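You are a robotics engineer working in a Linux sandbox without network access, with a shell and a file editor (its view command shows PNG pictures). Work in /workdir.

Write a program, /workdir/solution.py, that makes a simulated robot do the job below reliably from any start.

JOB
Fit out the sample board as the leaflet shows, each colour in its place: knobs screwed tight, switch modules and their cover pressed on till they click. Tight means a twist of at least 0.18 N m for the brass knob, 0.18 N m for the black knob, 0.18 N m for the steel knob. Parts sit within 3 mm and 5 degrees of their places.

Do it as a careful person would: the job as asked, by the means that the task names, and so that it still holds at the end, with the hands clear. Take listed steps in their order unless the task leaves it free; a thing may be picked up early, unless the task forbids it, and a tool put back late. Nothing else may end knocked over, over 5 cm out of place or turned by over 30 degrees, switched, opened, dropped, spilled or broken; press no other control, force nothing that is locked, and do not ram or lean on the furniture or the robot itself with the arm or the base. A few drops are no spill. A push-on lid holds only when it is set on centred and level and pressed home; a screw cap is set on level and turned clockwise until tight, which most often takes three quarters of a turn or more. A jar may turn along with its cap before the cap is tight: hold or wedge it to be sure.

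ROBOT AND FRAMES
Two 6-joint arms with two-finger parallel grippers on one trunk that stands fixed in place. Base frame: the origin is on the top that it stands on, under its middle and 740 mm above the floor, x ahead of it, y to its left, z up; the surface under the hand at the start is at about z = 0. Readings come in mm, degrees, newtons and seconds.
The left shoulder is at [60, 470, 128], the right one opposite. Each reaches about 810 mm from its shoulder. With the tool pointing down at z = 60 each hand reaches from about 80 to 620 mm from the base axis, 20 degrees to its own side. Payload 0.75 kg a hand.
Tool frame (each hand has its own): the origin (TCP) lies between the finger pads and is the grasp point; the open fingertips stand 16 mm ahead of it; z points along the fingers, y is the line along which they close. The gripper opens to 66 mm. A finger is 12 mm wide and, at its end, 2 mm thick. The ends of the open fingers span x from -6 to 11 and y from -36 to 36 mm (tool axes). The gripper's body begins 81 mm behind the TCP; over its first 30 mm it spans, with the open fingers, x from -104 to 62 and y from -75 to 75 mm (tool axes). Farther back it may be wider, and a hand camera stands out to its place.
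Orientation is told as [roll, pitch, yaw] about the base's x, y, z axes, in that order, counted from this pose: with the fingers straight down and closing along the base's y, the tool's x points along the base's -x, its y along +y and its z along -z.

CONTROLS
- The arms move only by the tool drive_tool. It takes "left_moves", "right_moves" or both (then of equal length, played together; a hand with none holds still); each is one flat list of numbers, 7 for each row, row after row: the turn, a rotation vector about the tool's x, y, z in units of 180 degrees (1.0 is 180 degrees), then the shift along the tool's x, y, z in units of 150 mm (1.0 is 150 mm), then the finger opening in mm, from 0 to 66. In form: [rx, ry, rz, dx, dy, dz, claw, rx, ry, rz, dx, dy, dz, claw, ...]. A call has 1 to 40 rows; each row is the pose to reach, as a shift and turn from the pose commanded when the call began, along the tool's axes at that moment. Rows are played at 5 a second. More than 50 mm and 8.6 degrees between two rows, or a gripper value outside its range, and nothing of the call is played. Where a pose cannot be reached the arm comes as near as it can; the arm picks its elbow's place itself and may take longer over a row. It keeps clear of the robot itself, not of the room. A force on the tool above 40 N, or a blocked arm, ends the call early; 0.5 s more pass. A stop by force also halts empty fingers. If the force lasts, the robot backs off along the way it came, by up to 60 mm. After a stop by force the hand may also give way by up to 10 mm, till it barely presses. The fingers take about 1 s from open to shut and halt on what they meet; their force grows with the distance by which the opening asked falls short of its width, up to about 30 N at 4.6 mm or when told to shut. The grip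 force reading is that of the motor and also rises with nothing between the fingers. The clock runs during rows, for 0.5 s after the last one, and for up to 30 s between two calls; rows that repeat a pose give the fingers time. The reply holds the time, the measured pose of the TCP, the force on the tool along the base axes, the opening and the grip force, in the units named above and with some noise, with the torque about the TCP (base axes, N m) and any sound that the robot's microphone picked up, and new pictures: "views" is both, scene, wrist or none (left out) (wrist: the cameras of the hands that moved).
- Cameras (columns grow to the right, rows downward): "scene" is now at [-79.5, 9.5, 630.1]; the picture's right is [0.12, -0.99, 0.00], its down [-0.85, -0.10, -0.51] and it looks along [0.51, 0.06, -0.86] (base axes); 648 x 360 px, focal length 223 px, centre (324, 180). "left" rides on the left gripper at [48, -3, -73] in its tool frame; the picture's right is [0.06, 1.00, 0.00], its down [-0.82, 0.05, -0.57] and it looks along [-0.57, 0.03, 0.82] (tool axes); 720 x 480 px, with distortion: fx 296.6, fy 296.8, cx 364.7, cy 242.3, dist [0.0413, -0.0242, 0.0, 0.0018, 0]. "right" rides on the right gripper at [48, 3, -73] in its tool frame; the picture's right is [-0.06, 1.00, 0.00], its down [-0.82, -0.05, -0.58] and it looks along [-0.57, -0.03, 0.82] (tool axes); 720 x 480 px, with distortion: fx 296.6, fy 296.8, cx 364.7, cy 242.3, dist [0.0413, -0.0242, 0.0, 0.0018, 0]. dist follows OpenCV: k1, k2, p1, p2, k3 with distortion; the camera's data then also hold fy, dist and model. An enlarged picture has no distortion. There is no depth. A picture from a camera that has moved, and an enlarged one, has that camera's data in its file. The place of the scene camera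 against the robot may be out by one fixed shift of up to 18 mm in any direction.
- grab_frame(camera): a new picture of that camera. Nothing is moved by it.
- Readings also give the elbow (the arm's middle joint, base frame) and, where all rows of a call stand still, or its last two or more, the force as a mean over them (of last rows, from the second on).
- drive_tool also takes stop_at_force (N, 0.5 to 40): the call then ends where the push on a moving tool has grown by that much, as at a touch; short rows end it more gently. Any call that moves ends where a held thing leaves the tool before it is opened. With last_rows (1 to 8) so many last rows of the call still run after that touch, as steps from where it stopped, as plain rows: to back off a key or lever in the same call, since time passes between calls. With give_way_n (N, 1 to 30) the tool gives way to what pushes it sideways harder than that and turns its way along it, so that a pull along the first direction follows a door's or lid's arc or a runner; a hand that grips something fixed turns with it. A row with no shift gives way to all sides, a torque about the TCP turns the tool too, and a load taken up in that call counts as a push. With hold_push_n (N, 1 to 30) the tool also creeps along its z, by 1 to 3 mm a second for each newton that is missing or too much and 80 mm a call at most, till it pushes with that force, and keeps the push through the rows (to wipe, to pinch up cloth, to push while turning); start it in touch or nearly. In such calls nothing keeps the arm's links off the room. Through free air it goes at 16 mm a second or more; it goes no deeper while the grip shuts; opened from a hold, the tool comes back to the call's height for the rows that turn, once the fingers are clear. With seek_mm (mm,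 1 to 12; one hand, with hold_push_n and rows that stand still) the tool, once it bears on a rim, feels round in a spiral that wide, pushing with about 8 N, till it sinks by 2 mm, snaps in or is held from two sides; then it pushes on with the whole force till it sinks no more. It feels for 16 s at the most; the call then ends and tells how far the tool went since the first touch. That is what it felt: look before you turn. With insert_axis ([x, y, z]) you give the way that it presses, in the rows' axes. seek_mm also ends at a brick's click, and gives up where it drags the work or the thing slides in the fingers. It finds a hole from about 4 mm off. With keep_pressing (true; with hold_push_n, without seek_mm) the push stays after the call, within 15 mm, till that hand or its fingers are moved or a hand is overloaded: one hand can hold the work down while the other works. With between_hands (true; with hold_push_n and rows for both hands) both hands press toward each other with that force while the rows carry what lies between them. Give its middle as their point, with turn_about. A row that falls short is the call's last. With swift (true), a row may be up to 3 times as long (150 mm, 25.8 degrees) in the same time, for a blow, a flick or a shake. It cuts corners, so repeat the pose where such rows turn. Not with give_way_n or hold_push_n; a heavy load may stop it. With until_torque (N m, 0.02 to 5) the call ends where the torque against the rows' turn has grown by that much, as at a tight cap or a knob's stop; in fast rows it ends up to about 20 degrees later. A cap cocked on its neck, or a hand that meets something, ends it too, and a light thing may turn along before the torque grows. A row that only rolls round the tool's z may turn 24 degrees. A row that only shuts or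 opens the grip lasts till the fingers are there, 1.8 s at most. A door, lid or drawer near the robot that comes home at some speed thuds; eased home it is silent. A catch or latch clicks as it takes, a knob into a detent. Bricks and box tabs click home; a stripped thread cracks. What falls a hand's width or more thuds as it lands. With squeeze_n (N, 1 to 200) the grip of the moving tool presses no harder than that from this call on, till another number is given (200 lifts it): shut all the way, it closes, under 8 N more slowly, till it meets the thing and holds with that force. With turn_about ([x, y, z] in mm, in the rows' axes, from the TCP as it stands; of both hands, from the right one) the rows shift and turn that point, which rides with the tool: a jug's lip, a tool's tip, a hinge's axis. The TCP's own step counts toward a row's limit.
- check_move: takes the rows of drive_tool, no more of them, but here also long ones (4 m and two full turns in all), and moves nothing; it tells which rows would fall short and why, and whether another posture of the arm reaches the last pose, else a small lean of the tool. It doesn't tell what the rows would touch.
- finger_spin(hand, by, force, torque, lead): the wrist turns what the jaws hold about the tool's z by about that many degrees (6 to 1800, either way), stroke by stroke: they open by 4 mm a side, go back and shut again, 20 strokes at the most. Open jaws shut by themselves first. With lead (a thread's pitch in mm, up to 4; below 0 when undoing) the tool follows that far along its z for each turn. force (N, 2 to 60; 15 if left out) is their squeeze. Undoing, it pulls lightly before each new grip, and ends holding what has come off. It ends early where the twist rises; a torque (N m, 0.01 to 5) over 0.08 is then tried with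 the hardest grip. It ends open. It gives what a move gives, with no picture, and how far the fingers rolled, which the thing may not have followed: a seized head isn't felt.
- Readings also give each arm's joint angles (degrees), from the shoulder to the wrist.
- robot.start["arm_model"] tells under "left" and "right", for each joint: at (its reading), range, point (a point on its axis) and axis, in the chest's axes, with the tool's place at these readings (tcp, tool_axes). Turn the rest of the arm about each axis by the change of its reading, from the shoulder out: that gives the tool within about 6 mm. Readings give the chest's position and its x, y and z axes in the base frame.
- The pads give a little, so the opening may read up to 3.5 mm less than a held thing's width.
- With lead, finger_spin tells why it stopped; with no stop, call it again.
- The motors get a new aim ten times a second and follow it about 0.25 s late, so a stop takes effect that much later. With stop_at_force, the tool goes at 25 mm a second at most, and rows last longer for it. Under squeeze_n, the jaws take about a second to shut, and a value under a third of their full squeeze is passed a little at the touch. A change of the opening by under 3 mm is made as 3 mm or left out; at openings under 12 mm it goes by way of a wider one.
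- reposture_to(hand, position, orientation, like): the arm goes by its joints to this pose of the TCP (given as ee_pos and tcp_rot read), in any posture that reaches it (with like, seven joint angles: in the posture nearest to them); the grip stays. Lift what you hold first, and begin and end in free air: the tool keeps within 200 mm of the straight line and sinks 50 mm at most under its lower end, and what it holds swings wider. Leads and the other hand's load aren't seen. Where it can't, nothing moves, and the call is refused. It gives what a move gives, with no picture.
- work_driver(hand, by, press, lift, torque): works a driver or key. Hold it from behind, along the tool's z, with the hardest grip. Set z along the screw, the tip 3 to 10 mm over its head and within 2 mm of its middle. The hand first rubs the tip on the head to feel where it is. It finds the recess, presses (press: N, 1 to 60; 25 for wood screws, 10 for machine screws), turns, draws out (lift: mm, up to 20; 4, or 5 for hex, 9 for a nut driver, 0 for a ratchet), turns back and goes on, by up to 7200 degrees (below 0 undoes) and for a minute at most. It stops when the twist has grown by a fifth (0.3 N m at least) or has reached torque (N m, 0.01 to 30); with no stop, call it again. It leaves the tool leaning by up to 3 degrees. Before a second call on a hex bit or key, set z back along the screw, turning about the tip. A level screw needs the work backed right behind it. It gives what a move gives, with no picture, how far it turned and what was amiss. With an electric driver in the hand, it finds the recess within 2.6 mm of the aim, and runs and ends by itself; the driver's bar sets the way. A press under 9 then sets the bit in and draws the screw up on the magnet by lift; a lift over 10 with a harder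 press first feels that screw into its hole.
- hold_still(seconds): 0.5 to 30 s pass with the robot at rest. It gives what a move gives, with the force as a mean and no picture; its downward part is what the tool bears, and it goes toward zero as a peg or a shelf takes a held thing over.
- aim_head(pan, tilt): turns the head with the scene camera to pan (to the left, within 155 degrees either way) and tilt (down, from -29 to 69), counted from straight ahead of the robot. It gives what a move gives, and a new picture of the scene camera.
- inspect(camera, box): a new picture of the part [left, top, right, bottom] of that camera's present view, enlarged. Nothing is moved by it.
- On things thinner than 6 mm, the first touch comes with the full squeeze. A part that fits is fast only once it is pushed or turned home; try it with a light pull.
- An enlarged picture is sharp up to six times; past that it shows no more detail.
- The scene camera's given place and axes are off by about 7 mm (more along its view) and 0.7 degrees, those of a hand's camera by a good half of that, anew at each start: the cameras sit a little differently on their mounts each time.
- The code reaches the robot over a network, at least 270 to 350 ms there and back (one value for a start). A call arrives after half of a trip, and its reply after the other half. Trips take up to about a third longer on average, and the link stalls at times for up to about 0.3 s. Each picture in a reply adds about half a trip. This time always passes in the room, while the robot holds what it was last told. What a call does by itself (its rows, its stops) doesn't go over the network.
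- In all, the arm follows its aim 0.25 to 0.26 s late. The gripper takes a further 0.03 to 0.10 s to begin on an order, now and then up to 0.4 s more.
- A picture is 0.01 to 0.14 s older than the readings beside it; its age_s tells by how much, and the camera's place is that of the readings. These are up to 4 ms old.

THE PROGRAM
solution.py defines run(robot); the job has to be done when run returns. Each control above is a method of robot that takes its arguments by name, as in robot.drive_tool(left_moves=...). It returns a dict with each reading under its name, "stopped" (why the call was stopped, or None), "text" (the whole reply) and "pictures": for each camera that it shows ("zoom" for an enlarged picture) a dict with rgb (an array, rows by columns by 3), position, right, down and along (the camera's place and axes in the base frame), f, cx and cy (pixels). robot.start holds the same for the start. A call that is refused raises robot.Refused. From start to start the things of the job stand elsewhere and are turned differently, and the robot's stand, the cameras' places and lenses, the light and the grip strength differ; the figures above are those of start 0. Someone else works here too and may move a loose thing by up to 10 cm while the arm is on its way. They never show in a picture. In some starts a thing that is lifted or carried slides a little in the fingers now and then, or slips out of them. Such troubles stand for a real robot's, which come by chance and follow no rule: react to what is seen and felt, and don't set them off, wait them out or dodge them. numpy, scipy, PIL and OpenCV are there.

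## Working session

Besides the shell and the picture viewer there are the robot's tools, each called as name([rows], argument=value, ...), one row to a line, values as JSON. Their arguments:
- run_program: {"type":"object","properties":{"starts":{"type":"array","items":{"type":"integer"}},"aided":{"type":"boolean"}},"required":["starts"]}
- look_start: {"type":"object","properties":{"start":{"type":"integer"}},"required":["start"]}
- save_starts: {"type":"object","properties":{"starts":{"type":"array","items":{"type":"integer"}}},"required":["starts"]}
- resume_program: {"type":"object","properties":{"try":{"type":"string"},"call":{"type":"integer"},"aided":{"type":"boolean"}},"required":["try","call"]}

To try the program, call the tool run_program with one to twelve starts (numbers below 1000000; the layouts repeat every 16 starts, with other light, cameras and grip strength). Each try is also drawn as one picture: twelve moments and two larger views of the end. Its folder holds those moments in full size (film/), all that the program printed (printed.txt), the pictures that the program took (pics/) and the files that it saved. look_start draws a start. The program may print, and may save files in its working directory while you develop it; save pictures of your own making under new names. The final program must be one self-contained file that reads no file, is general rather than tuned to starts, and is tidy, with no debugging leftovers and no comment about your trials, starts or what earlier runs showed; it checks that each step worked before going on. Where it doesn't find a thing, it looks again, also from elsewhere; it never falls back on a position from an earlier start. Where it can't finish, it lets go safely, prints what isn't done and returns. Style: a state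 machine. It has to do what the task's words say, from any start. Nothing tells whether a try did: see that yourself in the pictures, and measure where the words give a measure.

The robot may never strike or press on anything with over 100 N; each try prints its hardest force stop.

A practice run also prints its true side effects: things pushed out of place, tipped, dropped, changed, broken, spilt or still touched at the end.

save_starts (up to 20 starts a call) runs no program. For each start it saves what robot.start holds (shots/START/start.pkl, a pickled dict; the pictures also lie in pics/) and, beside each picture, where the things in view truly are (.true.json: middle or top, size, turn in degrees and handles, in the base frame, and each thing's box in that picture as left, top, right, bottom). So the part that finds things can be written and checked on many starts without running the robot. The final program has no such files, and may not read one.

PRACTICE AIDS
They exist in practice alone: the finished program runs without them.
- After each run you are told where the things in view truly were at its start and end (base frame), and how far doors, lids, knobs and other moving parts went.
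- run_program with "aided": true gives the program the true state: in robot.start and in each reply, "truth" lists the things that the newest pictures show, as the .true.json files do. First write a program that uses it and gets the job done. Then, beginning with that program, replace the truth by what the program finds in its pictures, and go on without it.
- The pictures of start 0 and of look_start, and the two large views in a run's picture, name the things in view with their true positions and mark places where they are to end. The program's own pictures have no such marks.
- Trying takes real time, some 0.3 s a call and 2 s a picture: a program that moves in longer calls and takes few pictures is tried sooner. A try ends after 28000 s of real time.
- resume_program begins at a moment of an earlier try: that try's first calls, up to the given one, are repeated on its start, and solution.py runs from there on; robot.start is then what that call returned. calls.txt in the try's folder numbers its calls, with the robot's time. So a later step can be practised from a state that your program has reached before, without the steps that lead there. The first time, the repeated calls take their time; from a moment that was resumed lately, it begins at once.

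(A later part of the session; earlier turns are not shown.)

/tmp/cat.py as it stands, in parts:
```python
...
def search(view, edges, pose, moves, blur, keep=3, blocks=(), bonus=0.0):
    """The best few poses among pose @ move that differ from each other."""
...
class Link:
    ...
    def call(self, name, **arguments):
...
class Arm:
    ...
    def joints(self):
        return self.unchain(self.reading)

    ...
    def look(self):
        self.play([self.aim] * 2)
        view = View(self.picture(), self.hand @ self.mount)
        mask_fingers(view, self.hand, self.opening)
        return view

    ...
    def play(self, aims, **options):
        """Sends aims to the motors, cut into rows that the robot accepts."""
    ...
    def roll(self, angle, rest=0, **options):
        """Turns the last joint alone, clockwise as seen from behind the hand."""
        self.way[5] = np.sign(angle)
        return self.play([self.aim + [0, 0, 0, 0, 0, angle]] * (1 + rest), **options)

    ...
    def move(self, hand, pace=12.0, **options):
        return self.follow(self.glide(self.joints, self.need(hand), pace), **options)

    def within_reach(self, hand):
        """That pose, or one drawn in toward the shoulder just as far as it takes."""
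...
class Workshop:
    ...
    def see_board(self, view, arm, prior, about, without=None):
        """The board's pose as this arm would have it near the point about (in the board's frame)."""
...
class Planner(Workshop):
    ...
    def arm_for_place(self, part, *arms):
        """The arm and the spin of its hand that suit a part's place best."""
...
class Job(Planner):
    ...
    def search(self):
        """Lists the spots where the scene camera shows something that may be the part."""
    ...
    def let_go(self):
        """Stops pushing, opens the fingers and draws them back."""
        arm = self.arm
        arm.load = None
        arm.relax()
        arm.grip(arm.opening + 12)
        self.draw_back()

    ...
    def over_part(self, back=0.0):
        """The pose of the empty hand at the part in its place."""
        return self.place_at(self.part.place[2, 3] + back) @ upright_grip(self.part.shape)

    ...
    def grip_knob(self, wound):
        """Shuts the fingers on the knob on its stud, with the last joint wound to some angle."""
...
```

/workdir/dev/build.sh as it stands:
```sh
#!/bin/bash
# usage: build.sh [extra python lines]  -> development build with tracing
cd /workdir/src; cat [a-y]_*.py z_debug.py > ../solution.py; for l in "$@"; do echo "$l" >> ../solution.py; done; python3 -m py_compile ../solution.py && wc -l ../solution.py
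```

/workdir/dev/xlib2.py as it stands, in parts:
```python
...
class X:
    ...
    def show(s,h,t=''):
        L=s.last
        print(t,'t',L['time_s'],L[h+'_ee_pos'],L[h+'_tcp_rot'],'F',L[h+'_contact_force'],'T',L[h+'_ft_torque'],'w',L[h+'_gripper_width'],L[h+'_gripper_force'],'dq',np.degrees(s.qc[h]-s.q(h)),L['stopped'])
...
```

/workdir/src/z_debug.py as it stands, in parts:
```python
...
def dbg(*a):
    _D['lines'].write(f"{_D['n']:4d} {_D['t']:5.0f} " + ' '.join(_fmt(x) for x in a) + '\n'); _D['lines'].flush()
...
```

View /workdir/runs/026_start84/film.png

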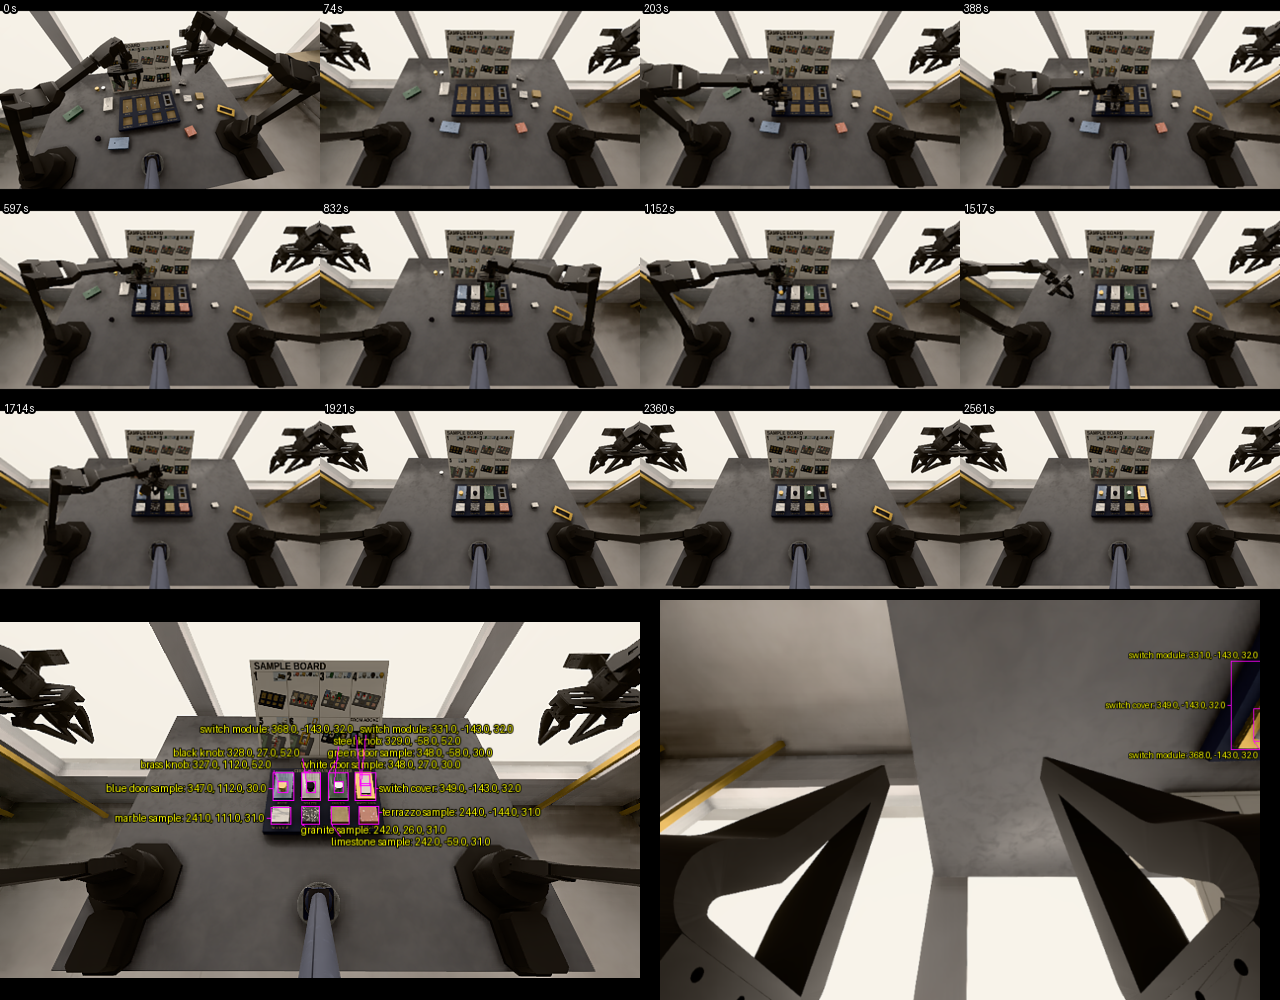

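```bash
cd /workdir && cp -r src old/src_026 && for d in runs/026_*; do echo "${d:5} $(grep twists $d/trace.txt | python3 -c "
import sys,re
for l in sys.stdin:
    a=[float(x) for x in re.search(r'\[(.*?)\]',l).group(1).split()]; drag=float(l.split(']')[1].split()[0]); print('%.2f+%.2f(n%d)'%(sum(sorted(a)[-2:])/2,drag,len(a)),end='  ')
") clicks: $(grep -c -i -E 'heard.*(click|snap)' $d/trace.txt) thuds: $(grep -c -i thud $d/trace.txt)"; done; ls runs/026_start84; python3 dev/story.py 026_start84 'black knob' 70 | cut -c1-170
```

```text
026_start80 0.27+0.07(n9)  0.26+0.07(n18)  0.27+0.05(n18)   clicks: 3 thuds: 0
026_start81 0.30+0.09(n11)  0.26+0.05(n18)  0.28+0.06(n9)   clicks: 3 thuds: 0
026_start82 0.28+0.08(n10)  0.26+0.07(n15)  0.27+0.04(n11)   clicks: 3 thuds: 0
026_start83 0.27+0.04(n12)  0.28+0.05(n7)  0.25+0.06(n18)   clicks: 3 thuds: 0
026_start84 0.27+0.03(n10)  0.29+0.07(n14)  0.29+0.07(n11)   clicks: 3 thuds: 0
026_start85 0.32+0.05(n10)  0.27+0.04(n14)  0.27+0.03(n5)   clicks: 3 thuds: 0
026_start86 0.27+0.05(n14)  0.23+0.07(n18)  0.28+0.07(n15)   clicks: 3 thuds: 0
026_start87 0.27+0.04(n17)  0.26+0.07(n10)  0.27+0.05(n8)   clicks: 3 thuds: 0
026_start88 0.26+0.05(n12)  0.29+0.06(n10)  0.28+0.04(n8)   clicks: 3 thuds: 0
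026_start89 0.29+0.05(n12)  0.27+0.07(n10)  0.27+0.07(n4)   clicks: 3 thuds: 0
026_start90 0.30+0.06(n8)  0.28+0.07(n11)  0.27+0.06(n17)   clicks: 3 thuds: 0
026_start91 0.29+0.08(n10)  0.27+0.07(n14)  0.26+0.03(n18)   clicks: 3 thuds: 0
calls.txt
film
film.png
log.pkl
pics
printed.txt
solution.py
trace.txt
== 026_start84 black knob
 621 CHOOSE left 0.4 0 (0 0) 43.0 False 
 624  see [-0.09 -0.98 -0.36 -0.00 -0.04 -1.00] 1.00 0.99 58 
 627  see [-0.59 0.18 0.18 -0.02 -0.04 -1.25] 1.00 0.98 58 
 637 SETBACK bring the left arm was stopped: stopped in row 5 (left hand): the held thing left the tool; the commanded pose is now the  None
 653  leads [154.0 310.0] [178.0 130.0] [177.3 262.1] [292.0 576.0] [176.0 82.0] 
 665  examined [154.76 311.01 18.00] -> [161.51 316.44 18.34] yaw 167.28 tilt 171.16 0.89 0.77 258 None
 673 CHOOSE left 207.2 140 (0 136) 43.0 [332.5 300.0 19.6 119.8 -43.6 -90.3] 
 676  see [2.00 2.22 -3.35 -0.23 0.21 -0.00] 0.57 0.55 48 
 679  see [-0.26 -0.17 -0.19 -0.17 0.32 0.02] 0.52 0.52 43 
 679 SETBACK approach the is not where it was None
 696  leads [154.0 310.0] [292.0 576.0] [162.4 317.0] [178.0 130.0] [178.0 -170.0] 
 708  examined [154.76 311.01 18.00] -> [160.98 316.96 19.06] yaw 166.25 tilt 171.53 0.88 0.75 253 None
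 709 CHOOSE left 202.5 320 (0 -136) 43.0 [307.5 300.0 19.6 36.8 101.1 27.7] 
 712  see [0.19 1.27 -1.02 -0.06 0.14 0.02] 0.71 0.64 53 
 715  see [-0.64 -0.40 -0.47 -0.04 0.12 0.03] 0.73 0.69 55 
 723 SETBACK set_down a pose is out of the left hand's reach None
 746  leads [316.0 312.0] [292.0 576.0] [346.3 289.7] [178.0 130.0] [468.0 176.0] 
 758  examined [317.28 313.01 18.00] -> [325.20 321.98 15.16] yaw -148.40 tilt 147.88 0.75 0.62 222 None
 759 CHOOSE left 191.0 40 (0 -128) 43.0 [307.1 300.0 16.4 -34.0 93.5 -29.6] 
 762  see [0.10 0.22 -0.76 -0.09 0.03 -0.06] 0.51 0.43 40 
 762 SETBACK approach the is not where it was None
 779  leads [316.0 312.0] [292.0 576.0] [318.5 324.0] [178.0 130.0] [178.0 -170.0] 
 791  examined [317.28 313.01 18.00] -> [328.97 319.62 17.86] yaw -171.05 tilt 172.33 0.86 0.75 248 None
 792 CHOOSE left 203.6 120 (0 136) 43.0 [326.2 310.8 19.8 109.6 -0.0 -41.3] 
 795  see [-0.17 2.47 -3.98 -0.26 0.05 0.00] 0.61 0.60 51 
 798  see [0.25 -0.13 0.14 -0.57 0.17 -0.02] 0.58 0.57 48 
 831  leads [308.0 298.0] [292.0 576.0] [325.9 309.3] [178.0 130.0] [176.0 -168.0] 
 843  examined [309.26 298.97 18.00] -> [321.27 309.79 13.89] yaw -106.38 tilt 67.86 0.92 0.79 284 None
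 844 CHOOSE left 36.4 180 (0 30) 43.0 [246.6 108.0 41.0 0.0 0.0 179.9] 
 847  see [1.37 0.23 -3.03 -0.03 0.03 -0.16] 0.78 0.73 56 
 850  see [-0.31 -0.09 0.18 0.01 -0.04 -0.07] 0.88 0.84 42 
 866 CHOOSE left 0.4 180 (0 0) 43.0 False 
 869  see [1.05 0.11 -2.03 0.03 0.01 -0.64] 1.00 0.96 58 
 872  see [-0.47 -0.28 0.15 0.01 0.04 -0.44] 0.98 0.92 57 
```

```bash
cd /workdir && sed -n '/^ 709 /,/^ 746 /p' runs/026_start84/trace.txt | cut -c1-200 | head -60; cat dev/showf.py; cat dev/show.py; grep twists runs/026_start86/trace.txt runs/026_start83/trace.txt | cut -c1-200
```

```text
 709  1315 CHOOSE black knob left 202.55 320 (0 -136) 43.00 [307.50 300.00 19.66 36.82 101.11 27.72]
 709  1315 STATE approach black knob
 709  1315   travel left short -6.77 2 0 0
 712  1331   see black knob [0.19 1.27 -1.02 -0.06 0.14 0.02] 0.71 0.64 53
 715  1335   see black knob [-0.64 -0.40 -0.47 -0.04 0.12 0.03] 0.73 0.69 55
 715  1335 STATE take black knob
 716  1338    settle 0 [0.10 0.35 -0.68 0.04 0.28 -0.16] [-0.08 -0.41 0.15 -0.07 -0.12 -0.19]
 717  1340    settle 0 [1.70 0.15 -0.20 0.25 0.28 0.06] [-0.14 -0.47 0.48 -0.25 -0.29 0.26]
 718  1342    settle 1 [-0.34 -0.16 -0.62 -0.11 -0.05 -0.38] [0.14 -0.16 0.00 0.01 0.11 -0.34]
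 719  1344   grip 25.50 32.70
 720  1346 STATE set_down black knob
 720  1346   travel left short -18.30 1 None None
 723  1354   held change [1.28 -0.08 -4.72 -0.00 9.24 0.00] 0.67 0.56 32
 723  1354 SETBACK set_down a pose is out of the left hand's reach
 723  1354 STATE recover black knob
 724  1358 STATE set_down black knob
 724  1358   travel left short -22.70 1 None None
 727  1365   held change [0.12 0.01 -0.23 0.00 0.01 0.00] 0.65 0.54 31
 728  1368    settle 0 [-0.03 0.24 -1.41 -0.21 0.15 -0.16] [-0.07 -0.08 -0.13 0.06 0.30 -0.29]
 729  1370   set down [0.05 0.60 1.93 -0.12 0.02 0.04]
 733  1377 STATE choose black knob
 733  1377 STATE search black knob
 733  1377   travel left short -20.11 1 None None
 741  1384 survey board still [0.67 -0.65 0.52 0.12 0.01 0.11] 0.75
 741  1384    black knob ([314.12 308.54 0.00] 1.17)
 746  1384   leads [316.00 312.00] [292.00 576.00] [346.31 289.78] [178.00 130.00] [468.00 176.00]
"""showf.py RUN N : the views of an examine, cropped"""
from show import *
run,n=sys.argv[1],int(sys.argv[2]); L=log(run); ims=[]
for f in L['fits']:
    if f['n']==n and f['tag']=='fallen':
        v=get_view(run,f); e=Edges(**f['edges']); at=v.pixels(carry(f['pose'],e.point)); c=at.mean(0); r=max(np.ptp(at,axis=0).max()*.8,50); k=360/(2*r)
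        im=draw(v,e,f['pose'],None,(255,0,255),(),k); im=np.pad(im,((400,400),(400,400),(0,0))); c=(c*k).astype(int)+400
        ims.append(im[c[1]-180:c[1]+180,c[0]-180:c[0]+180])
cv2.imwrite('/tmp/show.png',np.hstack(ims)[...,::-1])
for c in L['calls']:
    if n-4<c['n']<=n:
        for t in c.get('truth') or []:
            if t['name'].split()[0] in f['part'] and t['name'].split()[1] in f['part']: print(c['n'],{k:t[k] for k in('name','centre','yaw','tilt') if k in t})
"""show.py RUN n1 n2 ... : draws the logged fits of these call numbers -> /tmp/show.png"""
import sys; sys.path.insert(0,'/workdir/dev')
from load import *
def dbg(*a): pass
def dbg_fit(*a): pass
import functools
log=functools.lru_cache(4)(log)
def get_rgb(run,i):
    fs=sorted(glob.glob(f'/workdir/runs/{run}/pics/*.png'),key=lambda f:int(f.split('/')[-1].split('_')[0]))
    return cv2.imread(fs[len(fs)-log(run)['pics']+i])[...,::-1].copy()
def get_view(run,f):
    p=dict(f['pic']); p['rgb']=get_rgb(run,p['index'])
    v=View(p,f['cam']); v.open=np.unpackbits(f['open']).reshape(v.open.shape).astype(np.float32); return v
def get_blocks(f):
    out=[]
    for p,h in f['blocks']:
        b=Block(np.eye(4),(1,1,1)); b.pose,b.half=p,h; out.append(b)
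    return out
if __name__=='__main__':
    run=sys.argv[1]; L=log(run); ims=[]
    for n in map(int,sys.argv[2:]):
        im=None
        for f in L['fits']:
            if f['n']==n:
                v=get_view(run,f); im=draw(v,Edges(**f['edges']),f['pose'],im,dict(held=(255,0,0),part=(255,0,255)).get(f['tag'],(0,255,0)),get_blocks(f))
        if im is None: im=get_rgb(run,[c for c in L['calls'] if c['n']==n][0]['pics'][0]['index'])
        cv2.putText(im,str(n),(5,20),0,.7,(255,255,0),2); ims.append(cv2.resize(im,(720,480)))
    while len(ims)%2 and len(ims)>1: ims.append(ims[0]*0)
    im=np.vstack([np.hstack(ims[i:i+2]) for i in range(0,len(ims),2)])
    cv2.imwrite('/tmp/show.png',im[...,::-1])
runs/026_start86/trace.txt: 560  1009   twists [0.00 0.17 0.14 0.20 0.14 0.12 0.14 0.13 0.19 0.23 0.19 0.24 0.27 0.26] 0.05 [-1.15 -0.83 -0.36]
runs/026_start86/trace.txt: 697  1295   twists [0.00 0.10 0.13 0.17 0.19 0.16 0.15 0.24 0.21 0.20 0.20 0.15 0.16 0.12 0.10 0.08 0.16 0.22] 0.07 [-1.67 0.86 0.14]
runs/026_start86/trace.txt: 876  1646   twists [0.00 0.07 0.08 0.12 0.17 0.20 0.16 0.15 0.18 0.20 0.25 0.25 0.25 0.23 0.30] 0.07 [1.43 -0.36 -0.41]
runs/026_start83/trace.txt: 535  1012   twists [0.00 0.16 0.17 0.13 0.19 0.19 0.24 0.24 0.25 0.26 0.25 0.27] 0.04 [-0.04 -0.18 0.03]
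runs/026_start83/trace.txt: 663  1312   twists [0.00 0.21 0.20 0.18 0.23 0.26 0.30] 0.05 [0.45 -0.21 1.67]
runs/026_start83/trace.txt: 824  1676   twists [0.00 0.09 0.09 0.13 0.19 0.13 0.14 0.22 0.22 0.24 0.20 0.22 0.24 0.26 0.22 0.21 0.20 0.06] 0.06 [-0.27 -0.59 2.20]
```

```bash
cd /workdir && grep -h twists runs/026_*/trace.txt runs/023_*/trace.txt | cut -c21-200 | sed 's/0\.//g' | awk 'NF>17'; python3 dev/showf.py 026_start84 665; cp /tmp/show.png /tmp/a.png; python3 dev/show.py 026_start84 676 723; python3 -c "
import cv2,numpy as np
a=cv2.imread('/tmp/a.png');b=cv2.imread('/tmp/show.png');cv2.imwrite('/tmp/show.png',np.vstack([a,b]))"
```

```text
[00 13 14 17 18 20 22 24 25 27 25 15 19 23 17 18 13 16] 07 [-05 65 -31]
[00 11 11 18 17 25 22 19 18 16 17 07 14 21 20 24 25 28] 05 [-18 -2.68 -93]
[00 14 08 15 17 21 20 23 23 25 25 21 25 23 26 14 20 20] 05 [18 15 1.68]
[00 07 12 14 14 13 12 12 19 16 17 19 19 25 27] 07 [-23 1.08 -49]
[00 09 09 13 19 13 14 22 22 24 20 22 24 26 22 21 20 06] 06 [-27 -59 2.20]
[00 14 16 16 18 15 11 17 19 21 21 22 30 29] 07 [97 11 -1.65]
[00 15 09 16 16 21 20 17 14 17 13 17 24 29] 04 [-36 39 66]
[00 17 14 20 14 12 14 13 19 23 19 24 27 26] 05 [-1.15 -83 -36]
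[00 10 13 17 19 16 15 24 21 20 20 15 16 12 10 08 16 22] 07 [-1.67 86 14]
[00 07 08 12 17 20 16 15 18 20 25 25 25 23 30] 07 [1.43 -36 -41]
[00 11 11 17 16 18 21 17 17 16 15 11 14 17 24 26 27] 04 [43 -33 -1.68]
[00 11 17 16 19 16 22 17 16 10 15 17 12 19 26 21 27] 06 [-13 54 -56]
[00 02 11 08 15 13 16 19 18 22 23 21 26 27] 07 [23 35 2.44]
[00 21 18 20 20 21 24 24 17 19 16 20 11 11 16 20 18 28] 03 [41 1.43 24]
[00 08 15 14 13 16 08 16 21 18 21 21 25 21 27] 06 [31 -07 88]
[00 12 11 11 21 14 21 25 23 13 20 15 17 13 15 12 12 07] 06 [-48 -1.40 42]
[00 15 17 20 23 26 24 24 21 23 20 17 18 21 28] 05 [2.68 -1.14 30]
[00 09 13 15 15 09 10 08 16 17 16 20 21 21 24 25 28] 05 [-42 22 29]
[00 10 12 16 17 23 21 19 14 18 12 14 19 21 25 24 26 31] 06 [01 -06 56]
[00 14 17 18 18 23 21 27 22 23 15 18 18 20 25 24 27] 04 [05 -1.00 -1.26]
[00 07 07 13 15 14 16 17 18 19 24 21 26 23 27] 07 [1.75 -81 31]
[00 13 14 17 15 15 12 10 10 10 10 17 23 20 19 28 27] 08 [-57 55 72]
[00 20 17 15 15 14 11 14 18 19 18 22 25 24 29] 05 [1.69 -1.53 18]
[00 12 13 16 21 19 16 25 21 23 25 24 25 31] 03 [45 65 1.02]
[00 09 13 13 07 13 12 17 20 17 24 17 22 25 24 23 28] 08 [07 -67 93]
[00 03 11 14 15 16 09 10 13 19 20 21 17 26 24 24 29] 06 [09 -03 1.03]
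```

View /tmp/show.png

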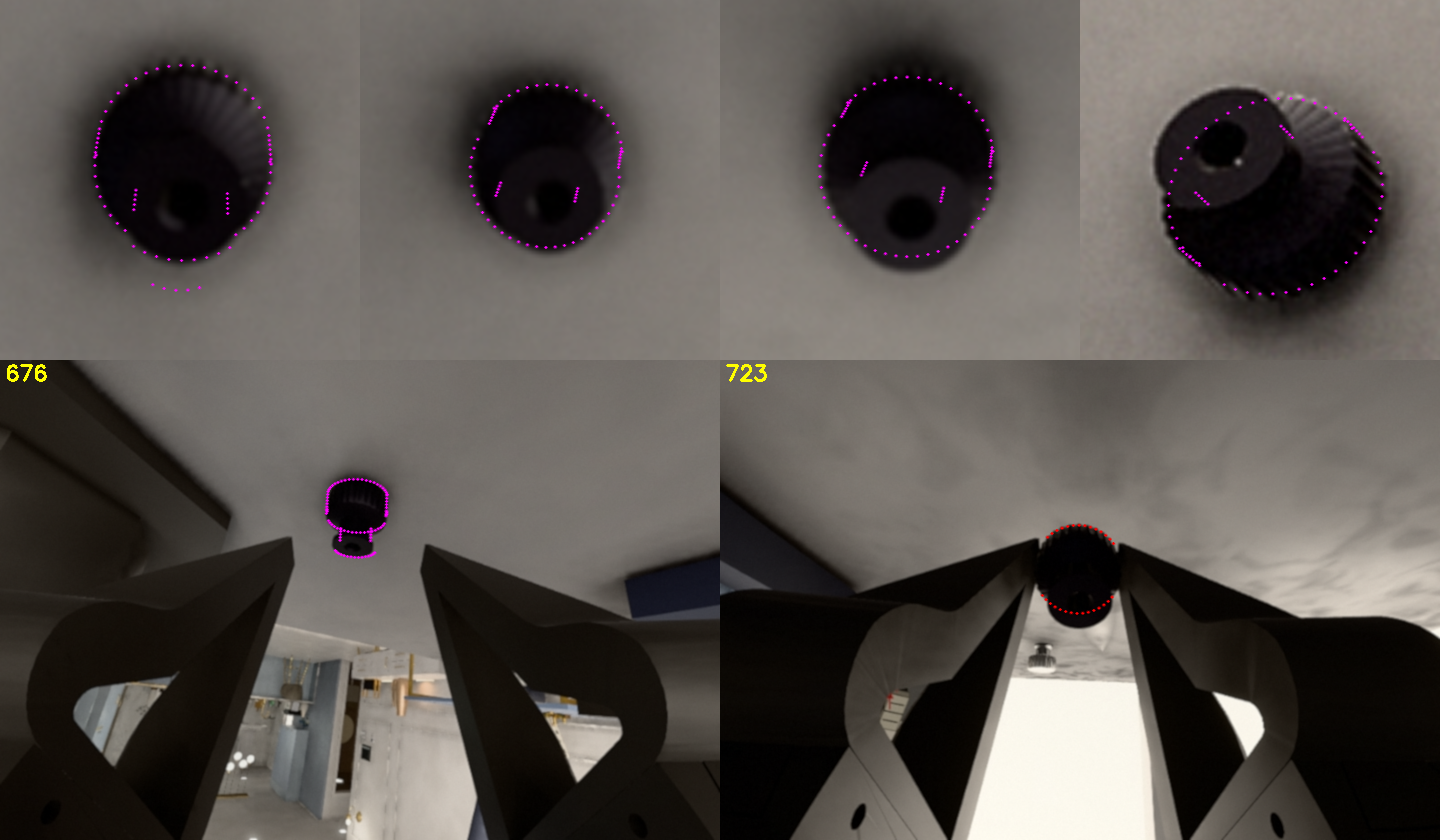

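```bash
cd /workdir && cat dev/resume.sh; grep -n -E "STATE (screw|tighten)|stroke|twists" runs/026_start86/trace.txt | cut -c1-170; grep -A12 "STATE tighten black" runs/026_start86/trace.txt | cut -c1-170; python3 - <<'E'
import pickle
L=pickle.load(open('/workdir/runs/023_start48/log.pkl','rb'))
print([t for t in L['truth'] if 'knob' in t['name']][0])
for c in L['calls']:
    if c.get('stopped') and 'torque' in c['stopped']: print(c['text']); break
E
```

```text
#!/bin/bash
# usage: resume.sh RUN CALL [state] [extra file] ; builds a solution that resumes at that snapshot
cd /workdir
R=$(python3 - "$1" "$2" "$3" <<'P'
import pickle,sys,base64
L=pickle.load(open(f'/workdir/runs/{sys.argv[1]}/log.pkl','rb'))
k=[k for k in L['snaps'] if k[0]==int(sys.argv[2]) and (not sys.argv[3] or k[1]==sys.argv[3])][-1]
print(k,file=sys.stderr); print(base64.b64encode(L['snaps'][k]).decode())
P
)
dev/build.sh "RESUME='$R'"
[ -n "$4" ] && cat "$4" >> solution.py
python3 -m py_compile solution.py
375: 473   796 STATE screw brass knob
381: 483   829   stroke 149.53 0.04 [-0.80 0.01 0.59] [0.90 -0.90 -2.10]
384: 489   848   stroke 149.35 0.06 [-1.02 0.20 -0.60] [-0.20 -0.50 0.00]
387: 495   867   stroke 149.38 0.06 [-0.60 0.01 0.09] [-3.50 1.40 -0.80]
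394: 505   895   stroke 149.12 0.07 [-0.31 -0.11 1.22] [-0.40 -1.30 -4.90]
399: 513   916   stroke 150.03 0.03 [-1.09 0.11 -0.22] [-5.10 3.40 1.40]
403: 520   938   stroke 149.31 0.06 [-3.49 0.69 0.02] [0.30 -1.30 0.30]
409: 528   958   stroke 20.85 -0.18 [-3.88 1.74 0.73] [1.00 -0.60 1.40]
410: 533   966 STATE tighten brass knob
418: 560  1009   twists [0.00 0.17 0.14 0.20 0.14 0.12 0.14 0.13 0.19 0.23 0.19 0.24 0.27 0.26] 0.05 [-1.15 -0.83 -0.36]
450: 603  1076 STATE screw black knob
454: 611  1104   stroke 149.19 0.05 [-0.24 0.62 1.31] [2.30 -3.10 -1.00]
461: 621  1128   stroke 149.72 0.06 [-0.44 0.61 0.92] [2.70 -3.70 -0.30]
464: 627  1148   stroke 148.99 0.12 [-0.53 0.22 -0.98] [-3.40 3.90 2.20]
472: 637  1172   stroke 149.56 0.08 [-2.33 1.53 -2.68] [-1.20 1.80 3.60]
477: 645  1197   stroke 149.05 0.08 [0.67 -0.10 0.24] [-2.30 1.90 -1.90]
485: 655  1222   stroke 149.57 0.05 [0.55 0.20 -0.46] [3.60 -4.70 -1.00]
489: 661  1238   stroke 9.49 -0.17 [-1.46 1.51 -0.46] [0.20 -0.80 -1.00]
490: 666  1245 STATE tighten black knob
499: 697  1295   twists [0.00 0.10 0.13 0.17 0.19 0.16 0.15 0.24 0.21 0.20 0.20 0.15 0.16 0.12 0.10 0.08 0.16 0.22] 0.07 [-1.67 0.86 0.14]
581: 787  1434 STATE screw steel knob
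587: 797  1465   stroke 148.85 0.07 [0.31 0.08 -0.12] [1.40 -1.10 -4.70]
591: 804  1485   stroke 149.63 0.08 [-0.09 0.18 -0.64] [-3.20 3.30 0.20]
599: 814  1510   stroke 149.05 0.05 [0.60 -0.21 -0.94] [1.70 -1.70 2.70]
602: 820  1531   stroke 149.10 0.05 [-0.58 1.08 -0.93] [3.30 -5.10 -0.40]
611: 831  1558   stroke 149.26 0.09 [0.52 0.98 -0.23] [0.50 -3.30 -4.50]
613: 836  1576   stroke 149.59 0.07 [0.71 0.68 -1.82] [2.90 -4.60 -0.70]
618: 843  1594   stroke 8.61 -0.17 [-1.16 2.07 -1.63] [-0.10 1.00 0.10]
619: 848  1601 STATE tighten steel knob
628: 876  1646   twists [0.00 0.07 0.08 0.12 0.17 0.20 0.16 0.15 0.18 0.20 0.25 0.25 0.25 0.23 0.30] 0.07 [1.43 -0.36 -0.41]
 666  1245 STATE tighten black knob
 669  1250   board [-0.88 0.51 0.40 0.04 -0.21 0.06] 0.93 283 [0.05 0.10 0.08 0.05 0.10 0.04]
 674  1258    settle 0 [0.91 -0.34 1.24 -0.28 -0.18 0.11] [-0.07 0.16 -0.04 0.04 0.21 0.03]
 675  1260    settle 1 [-0.21 0.97 -0.05 0.20 0.15 0.11] [-0.05 -0.02 0.03 -0.01 -0.25 0.06]
 676  1261    settle 2 [0.17 -1.15 0.33 -0.09 -0.07 0.01] [0.07 -0.10 0.24 0.01 -0.03 0.08]
 677  1263    settle 3 [-0.91 -0.71 0.43 -0.00 0.14 0.01] [0.08 -0.04 0.16 0.11 -0.20 0.07]
 678  1264    settle 4 [-0.91 -0.72 0.63 -0.00 0.14 0.02] [0.08 -0.03 0.18 0.11 -0.24 0.07]
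 679  1266    settle 5 [-1.21 0.43 -0.46 0.10 0.15 0.01] [0.05 0.07 -0.21 0.06 -0.03 0.05]
 679  1266    settle 0 [-1.21 0.43 -0.46 0.10 0.15 0.01] [0.05 0.07 -0.21 0.06 -0.03 0.05]
 697  1295   twists [0.00 0.10 0.13 0.17 0.19 0.16 0.15 0.24 0.21 0.20 0.20 0.15 0.16 0.12 0.10 0.08 0.16 0.22] 0.07 [-1.67 0.86 0.14]
 701  1301 STATE check black knob
 703  1303   board [0.17 -0.07 -0.38 0.02 0.11 0.03] 0.92 392 [0.08 0.11 0.09 0.07 0.10 0.04]
 703  1303   sits black knob [-0.11 0.27 -0.37 -0.01 0.08 0.11] 0.98 0.98 57
{'name': 'brass knob', 'centre': [253.0, 399.0, 13.0], 'size': [27.0, 27.0, 26.0], 'yaw': -167.0, 'tilt': 0, 'foot_top_z': [0.0, 26.0]}
time_s: 891.5
left_ee_pos: [379.8, 164.2, 69.3]
left_tcp_rot: [1.1, 2.3, -65.4]
left_contact_force: [-0.2, -0.5, 0.1]
left_ft_torque: [-0.05, 0.22, -0.18]
left_gripper_width: 25.5
left_gripper_force: 29.5
left_joint angles: [44.6, 22.7, 0.0, 89.4, -2.0, 69.7, -20.2]
left_elbow: [182.1, 349.9, 382.0]
right_ee_pos: [299.8, -521.3, 282.7]
right_tcp_rot: [0.0, 0.0, 0.1]
right_contact_force: [0.6, 0.0, 0.3]
right_ft_torque: [-0.03, 0.0, 0.0]
right_gripper_width: 66.0
right_gripper_force: 0.1
right_joint angles: [-12.1, -20.7, 0.0, 100.5, 0.0, 100.2, -12.2]
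right_elbow: [11.1, -459.9, 430.1]
left joints allow a turn about the tool's z of: [150.0, -190.0]
chest position: [0.2, -0.2, 128.1]
chest axes: [[1.0, 0.0, 0.0], [0.0, 1.0, 0.0], [0.0, 0.0, 1.0]]
head pan, tilt: [0.1, 58.0]
stopped in row 23 (left hand): the torque grew by the amount asked; the commanded pose is now the measured one
```

```bash
cd /workdir && cat > /tmp/x.py <<'E'

def EXPERIMENT(self):
    arm, part = self.arm, self.part
    def yaws():
        r=self.link.call("grab_frame", camera=arm.side); T={t['name']:t for t in r['truth']}
        return [T[k]['yaw'] if k in T else None for k in ('black knob','white door sample','sample board')]+[T['black knob']['centre'], arm.opening]
    for rep in range(2):
        self.spin = self.arm_for_place(part, arm)[1]
        arm.move(arm.within_reach(self.over_part(30)))
        self.local_board = self.see_board(arm.look(), arm, self.local_board, part.place)
        dbg('X before', yaws())
        arm.move(self.over_part(22)); arm.move(self.over_part(2), 6)
        self.grip_knob(arm.joints[5]); j=arm.joints[5]
        for k in range(26 if rep==0 else 14):
            arm.roll(1.5, rest=14)
            dbg('X', k, arm.joints[5]-j, arm.resistance, arm.force, *yaws())
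        self.let_go()
    dbg('X after', yaws())
E
bash dev/resume.sh 026_start86 666 tighten /tmp/x.py; sed -n '660,668p' runs/026_start86/calls.txt | cut -c1-120
```

```text
2523 ../solution.py
660 1230.6 s drive_tool
661 1237.9 s drive_tool
662 1238.9 s drive_tool
663 1240.7 s drive_tool
664 1242.3 s drive_tool
665 1244.4 s drive_tool
666 1245.4 s reposture_to
667 1248.8 s drive_tool
668 1250.0 s drive_tool(666, 'tighten')
```

resume_program(try="026_start86", call=666, aided=true)

```text
start 86: the program ran to its end; ended at 1471 s after 116 calls; force stops 0; side effects: none; picture: runs/027_start86/film.png
truly, at the start (base frame, mm): marble sample middle [141.0, -145.0, 10.0], turned 8.0 degrees; granite sample middle [287.0, -210.0, 10.0], turned 6.0 degrees; limestone sample middle [602.0, -277.0, 10.0], turned 165.0 degrees; terrazzo sample middle [374.0, -329.0, 10.0], turned 92.0 degrees; blue door sample middle [376.0, 304.0, 9.0], turned 62.0 degrees; white door sample middle [566.0, 301.0, 9.0], turned 160.0 degrees; green door sample middle [58.0, 247.0, 9.0], turned 138.0 degrees; brass knob middle [369.0, 441.0, 13.0], turned 2.0 degrees; black knob middle [468.0, 333.0, 13.0], turned -94.0 degrees; steel knob middle [275.0, 372.0, 13.0], turned -147.0 degrees; switch module middle [547.0, -372.0, 14.0], turned -12.0 degrees; switch module middle [506.0, -316.0, 14.0], turned -178.0 degrees; switch cover middle [159.0, -251.0, 5.0], turned 113.0 degrees; sample board middle [360.0, 35.0, 23.0], turned -90.0 degrees; leaflet middle [610.0, 8.0, 133.0], turned -84.0 degrees
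truly, at the end (base frame, mm): marble sample middle [289.0, 161.0, 31.0], turned 1.0 degrees; granite sample middle [291.0, 76.0, 31.0], turned 1.0 degrees; limestone sample middle [292.0, -9.0, 31.0], turned -89.0 degrees; terrazzo sample middle [293.0, -94.0, 31.0], turned 91.0 degrees; blue door sample middle [396.0, 162.0, 30.0], turned -89.0 degrees; white door sample middle [397.0, 78.0, 30.0], turned -89.0 degrees; green door sample middle [398.0, -8.0, 30.0], turned -89.0 degrees; brass knob middle [375.0, 162.0, 52.0], turned -4.0 degrees; black knob middle [377.0, 77.0, 52.0], turned -111.0 degrees; steel knob middle [275.0, 372.0, 13.0], turned -147.0 degrees; switch module middle [547.0, -372.0, 14.0], turned -12.0 degrees; switch module middle [506.0, -316.0, 14.0], turned -178.0 degrees; switch cover middle [159.0, -251.0, 5.0], turned 113.0 degrees; sample board middle [357.0, 37.0, 23.0], turned -89.0 degrees; leaflet middle [610.0, 8.0, 133.0], turned -84.0 degrees
```

```bash
cd /workdir && grep " X " runs/027_start86/trace.txt | cut -c12-140; grep -i ">>" runs/027_start86/trace.txt | cut -c1-200 | head
```

```text
X before [-93.0, -89.0, -89.0, [377.0, 77.0, 52.0], 37.6]
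X 0 1.06 0.10 [-3.10 4.80 0.20] -94.00 -89.00 -89.00 [377.0, 77.0, 52.0] 25.60
X 1 2.56 0.12 [-2.50 3.80 2.40] -95.00 -89.00 -89.00 [377.0, 77.0, 52.0] 25.60
X 2 3.95 0.13 [-3.90 3.60 1.00] -96.00 -89.00 -89.00 [377.0, 77.0, 52.0] 25.60
X 3 5.70 0.11 [-4.10 3.40 0.20] -98.00 -89.00 -89.00 [377.0, 77.0, 52.0] 25.60
X 4 6.50 0.15 [-2.10 1.60 2.30] -99.00 -89.00 -89.00 [377.0, 77.0, 52.0] 25.60
X 5 8.46 0.13 [-2.20 0.60 4.80] -100.00 -89.00 -89.00 [377.0, 77.0, 52.0] 25.80
X 6 10.01 0.13 [-1.20 1.20 0.80] -101.00 -89.00 -89.00 [377.0, 77.0, 52.0] 25.80
X 7 11.61 0.15 [-2.50 2.40 0.70] -101.00 -89.00 -89.00 [377.0, 77.0, 52.0] 25.80
X 8 13.37 0.16 [-2.50 0.40 1.00] -102.00 -89.00 -89.00 [377.0, 77.0, 52.0] 25.80
X 9 14.13 0.12 [-2.00 1.30 0.90] -102.00 -89.00 -89.00 [377.0, 77.0, 52.0] 25.80
X 10 15.77 0.16 [-3.00 2.00 -0.80] -102.00 -89.00 -89.00 [377.0, 77.0, 52.0] 25.80
X 11 17.36 0.10 [-2.00 0.70 6.00] -102.00 -89.00 -89.00 [377.0, 77.0, 52.0] 25.60
X 12 18.89 0.12 [-1.90 1.00 0.40] -102.00 -89.00 -89.00 [377.0, 77.0, 52.0] 25.60
X 13 20.51 0.07 [-1.70 1.60 -0.30] -102.00 -89.00 -89.00 [377.0, 77.0, 52.0] 25.60
X 14 22.08 0.11 [-0.40 -0.50 4.20] -102.00 -89.00 -89.00 [377.0, 77.0, 52.0] 25.60
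X 15 23.67 0.17 [-0.50 0.00 0.20] -103.00 -89.00 -89.00 [377.0, 77.0, 52.0] 25.60
X 16 24.77 0.16 [-1.60 1.80 -1.60] -103.00 -89.00 -89.00 [377.0, 77.0, 52.0] 25.60
X 17 26.16 0.17 [-0.50 1.60 0.20] -103.00 -89.00 -89.00 [377.0, 77.0, 52.0] 25.60
X 18 27.59 0.18 [-1.70 1.30 0.10] -104.00 -89.00 -89.00 [377.0, 77.0, 52.0] 25.60
X 19 29.13 0.15 [-0.60 0.60 3.00] -104.00 -89.00 -89.00 [377.0, 77.0, 52.0] 25.60
X 20 30.74 0.23 [-2.20 1.40 0.60] -104.00 -89.00 -89.00 [377.0, 77.0, 52.0] 25.60
X 21 32.13 0.18 [-1.60 1.90 0.50] -105.00 -89.00 -89.00 [377.0, 77.0, 52.0] 25.60
X 22 33.70 0.26 [-0.30 0.10 1.50] -106.00 -89.00 -89.00 [377.0, 77.0, 52.0] 25.60
X 23 35.19 0.18 [-0.80 -0.10 0.90] -106.00 -89.00 -89.00 [377.0, 77.0, 52.0] 25.60
X 24 36.66 0.20 [-1.10 0.20 0.80] -107.00 -89.00 -89.00 [377.0, 77.0, 52.0] 25.60
X 25 38.52 0.19 [-0.10 -0.40 0.60] -107.00 -89.00 -89.00 [377.0, 77.0, 52.0] 25.80
X before [-107.0, -89.0, -89.0, [377.0, 77.0, 52.0], 37.8]
X 0 0.73 0.13 [3.80 -6.50 0.90] -107.00 -89.00 -89.00 [377.0, 77.0, 52.0] 25.60
X 1 2.48 0.11 [2.00 -4.20 0.00] -107.00 -89.00 -89.00 [377.0, 77.0, 52.0] 25.60
X 2 3.97 0.12 [2.10 -3.90 -0.60] -107.00 -89.00 -89.00 [377.0, 77.0, 52.0] 25.60
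X 3 5.27 0.17 [4.30 -6.50 0.50] -107.00 -89.00 -89.00 [377.0, 77.0, 52.0] 25.60
X 4 7.01 0.16 [1.20 -5.80 0.30] -108.00 -89.00 -89.00 [377.0, 77.0, 52.0] 25.60
X 5 8.20 0.20 [2.90 -4.50 0.30] -108.00 -89.00 -89.00 [377.0, 77.0, 52.0] 25.60
X 6 9.78 0.18 [2.10 -4.90 -0.50] -108.00 -89.00 -89.00 [377.0, 77.0, 52.0] 25.60
X 7 11.00 0.23 [1.10 -1.40 0.50] -109.00 -89.00 -89.00 [377.0, 77.0, 52.0] 25.60
X 8 12.62 0.22 [1.80 -4.10 -0.30] -109.00 -89.00 -89.00 [377.0, 77.0, 52.0] 25.60
X 9 13.92 0.20 [1.00 -2.00 0.20] -109.00 -89.00 -89.00 [377.0, 77.0, 52.0] 25.60
X 10 15.85 0.25 [0.80 -2.20 0.20] -110.00 -89.00 -89.00 [377.0, 77.0, 52.0] 25.60
X 11 17.21 0.24 [1.10 -3.60 0.50] -110.00 -89.00 -89.00 [377.0, 77.0, 52.0] 25.60
X 12 18.88 0.16 [1.50 -3.60 0.10] -111.00 -89.00 -89.00 [377.0, 77.0, 52.0] 25.60
X 13 20.45 0.16 [0.80 -2.00 -0.90] -111.00 -89.00 -89.00 [377.0, 77.0, 52.0] 25.80
X after [-111.0, -89.0, -89.0, [377.0, 77.0, 52.0], 37.8]
```

```bash
cd /workdir && cat > /tmp/x.py <<'E'

def EXPERIMENT(self):
    arm, part = self.arm, self.part
    def yaws():
        r=self.link.call("grab_frame", camera=arm.side); T={t['name']:t for t in r['truth']}
        return [T[k]['yaw'] if k in T else None for k in ('black knob','sample board')]+[T['black knob']['centre'], arm.opening]
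    def slow(X, step=0.6):
        j=arm.joints[5]; arm.way[5]=1
        r=arm.play([arm.aim+[0,0,0,0,0,step*k] for k in range(1,40)], until_torque=X)
        dbg('X', X, bool(r['stopped']), 'rolled', arm.joints[5]-j, arm.resistance, *yaws())
    self.spin = self.arm_for_place(part, arm)[1]
    arm.move(arm.within_reach(self.over_part(30)))
    self.local_board = self.see_board(arm.look(), arm, self.local_board, part.place)
    dbg('X before', yaws())
    arm.move(self.over_part(22)); arm.move(self.over_part(2), 6)
    self.grip_knob(arm.joints[5])
    arm.roll(-45); dbg('X undone', arm.resistance, *yaws())
    for k in range(15):
        arm.roll(3); dbg('X step', arm.joints[5], arm.resistance, *yaws())
    arm.roll(-30); dbg('X undone', arm.resistance, *yaws())
    for X in (0.06, 0.06, 0.1, 0.14, 0.18, 0.22, 0.26, 0.30, 0.34, 0.34):
        self.grip_knob(arm.joints[5]); slow(X)
    self.let_go()
    dbg('X after', yaws())
E
bash dev/resume.sh 026_start86 666 tighten /tmp/x.py; grep -l finger_spin old/* old/*/* dev/*.py runs/*/calls.txt 2>/dev/null | head
```

```text
2523 ../solution.py
runs/013_start1/calls.txt
(666, 'tighten')
```

resume_program(try="026_start86", call=666, aided=true)

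```text
start 86: the program ran to its end; ended at 1441 s after 128 calls; force stops 0; side effects: none; picture: runs/028_start86/film.png
truly, at the start (base frame, mm): marble sample middle [141.0, -145.0, 10.0], turned 8.0 degrees; granite sample middle [287.0, -210.0, 10.0], turned 6.0 degrees; limestone sample middle [602.0, -277.0, 10.0], turned 165.0 degrees; terrazzo sample middle [374.0, -329.0, 10.0], turned 92.0 degrees; blue door sample middle [376.0, 304.0, 9.0], turned 62.0 degrees; white door sample middle [566.0, 301.0, 9.0], turned 160.0 degrees; green door sample middle [58.0, 247.0, 9.0], turned 138.0 degrees; brass knob middle [369.0, 441.0, 13.0], turned 2.0 degrees; black knob middle [468.0, 333.0, 13.0], turned -94.0 degrees; steel knob middle [275.0, 372.0, 13.0], turned -147.0 degrees; switch module middle [547.0, -372.0, 14.0], turned -12.0 degrees; switch module middle [506.0, -316.0, 14.0], turned -178.0 degrees; switch cover middle [159.0, -251.0, 5.0], turned 113.0 degrees; sample board middle [360.0, 35.0, 23.0], turned -90.0 degrees; leaflet middle [610.0, 8.0, 133.0], turned -84.0 degrees
truly, at the end (base frame, mm): marble sample middle [289.0, 161.0, 31.0], turned 1.0 degrees; granite sample middle [291.0, 76.0, 31.0], turned 1.0 degrees; limestone sample middle [292.0, -9.0, 31.0], turned -89.0 degrees; terrazzo sample middle [294.0, -94.0, 31.0], turned 91.0 degrees; blue door sample middle [396.0, 162.0, 30.0], turned -89.0 degrees; white door sample middle [397.0, 78.0, 30.0], turned -89.0 degrees; green door sample middle [398.0, -8.0, 30.0], turned -89.0 degrees; brass knob middle [375.0, 162.0, 52.0], turned -4.0 degrees; black knob middle [377.0, 77.0, 52.0], turned -108.0 degrees; steel knob middle [275.0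, 372.0, 13.0], turned -147.0 degrees; switch module middle [547.0, -372.0, 14.0], turned -12.0 degrees; switch module middle [506.0, -316.0, 14.0], turned -178.0 degrees; switch cover middle [159.0, -251.0, 5.0], turned 113.0 degrees; sample board middle [357.0, 37.0, 23.0], turned -89.0 degrees; leaflet middle [610.0, 8.0, 133.0], turned -84.0 degrees
```

```bash
cd /workdir && d=$(ls -d runs/* | tail -1) && echo $d && grep -E " X |Error|Setback" $d/trace.txt | cut -c12-140
```

```text
runs/028_start86
X before [-93.0, -89.0, [377.0, 77.0, 52.0], 37.6]
X undone -0.09 -48.00 -89.00 [377.0, 77.0, 52.0] 25.60
X step -96.63 0.06 -51.00 -89.00 [377.0, 77.0, 52.0] 25.60
X step -93.66 0.06 -53.00 -89.00 [377.0, 77.0, 52.0] 25.60
X step -90.51 0.05 -56.00 -89.00 [377.0, 77.0, 52.0] 25.60
X step -87.91 0.05 -59.00 -89.00 [377.0, 77.0, 52.0] 25.60
X step -85.01 0.09 -62.00 -89.00 [377.0, 77.0, 52.0] 25.60
X step -81.92 0.07 -65.00 -89.00 [377.0, 77.0, 52.0] 25.60
X step -78.91 0.07 -68.00 -89.00 [377.0, 77.0, 52.0] 25.60
X step -75.91 0.06 -71.00 -89.00 [377.0, 77.0, 52.0] 25.60
X step -72.90 0.04 -74.00 -89.00 [377.0, 77.0, 52.0] 25.60
X step -70.01 0.12 -77.00 -89.00 [377.0, 77.0, 52.0] 25.60
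X step -66.96 0.11 -80.00 -89.00 [377.0, 77.0, 52.0] 25.60
X step -64.04 0.08 -83.00 -89.00 [377.0, 77.0, 52.0] 25.60
X step -61.02 0.09 -86.00 -89.00 [377.0, 77.0, 52.0] 25.60
X step -58.13 0.16 -89.00 -89.00 [377.0, 77.0, 52.0] 25.60
X step -55.16 0.17 -92.00 -89.00 [377.0, 77.0, 52.0] 25.60
X undone -0.07 -64.00 -89.00 [377.0, 77.0, 52.0] 25.60
X 0.06 False rolled 22.60 0.12 -86.00 -89.00 [377.0, 77.0, 52.0] 25.60
X 0.06 True rolled 3.06 0.00 -89.00 -89.00 [377.0, 77.0, 52.0] 25.60
X 0.10 True rolled 1.65 -0.00 -91.00 -89.00 [377.0, 77.0, 52.0] 25.60
X 0.14 True rolled 4.21 -0.03 -95.00 -89.00 [377.0, 77.0, 52.0] 25.60
X 0.18 True rolled 1.40 0.01 -97.00 -89.00 [377.0, 77.0, 52.0] 25.60
X 0.22 True rolled 2.77 0.03 -99.00 -89.00 [377.0, 77.0, 52.0] 25.60
X 0.26 True rolled 20.31 0.06 -102.00 -89.00 [377.0, 77.0, 52.0] 25.60
X 0.30 True rolled 0.60 -0.06 -102.00 -89.00 [377.0, 77.0, 52.0] 25.60
X 0.34 False rolled 22.64 0.30 -106.00 -89.00 [377.0, 77.0, 52.0] 25.60
X 0.34 False rolled 22.83 0.20 -108.00 -89.00 [377.0, 77.0, 52.0] 25.60
X after [-108.0, -89.0, [377.0, 77.0, 52.0], 37.6]
```

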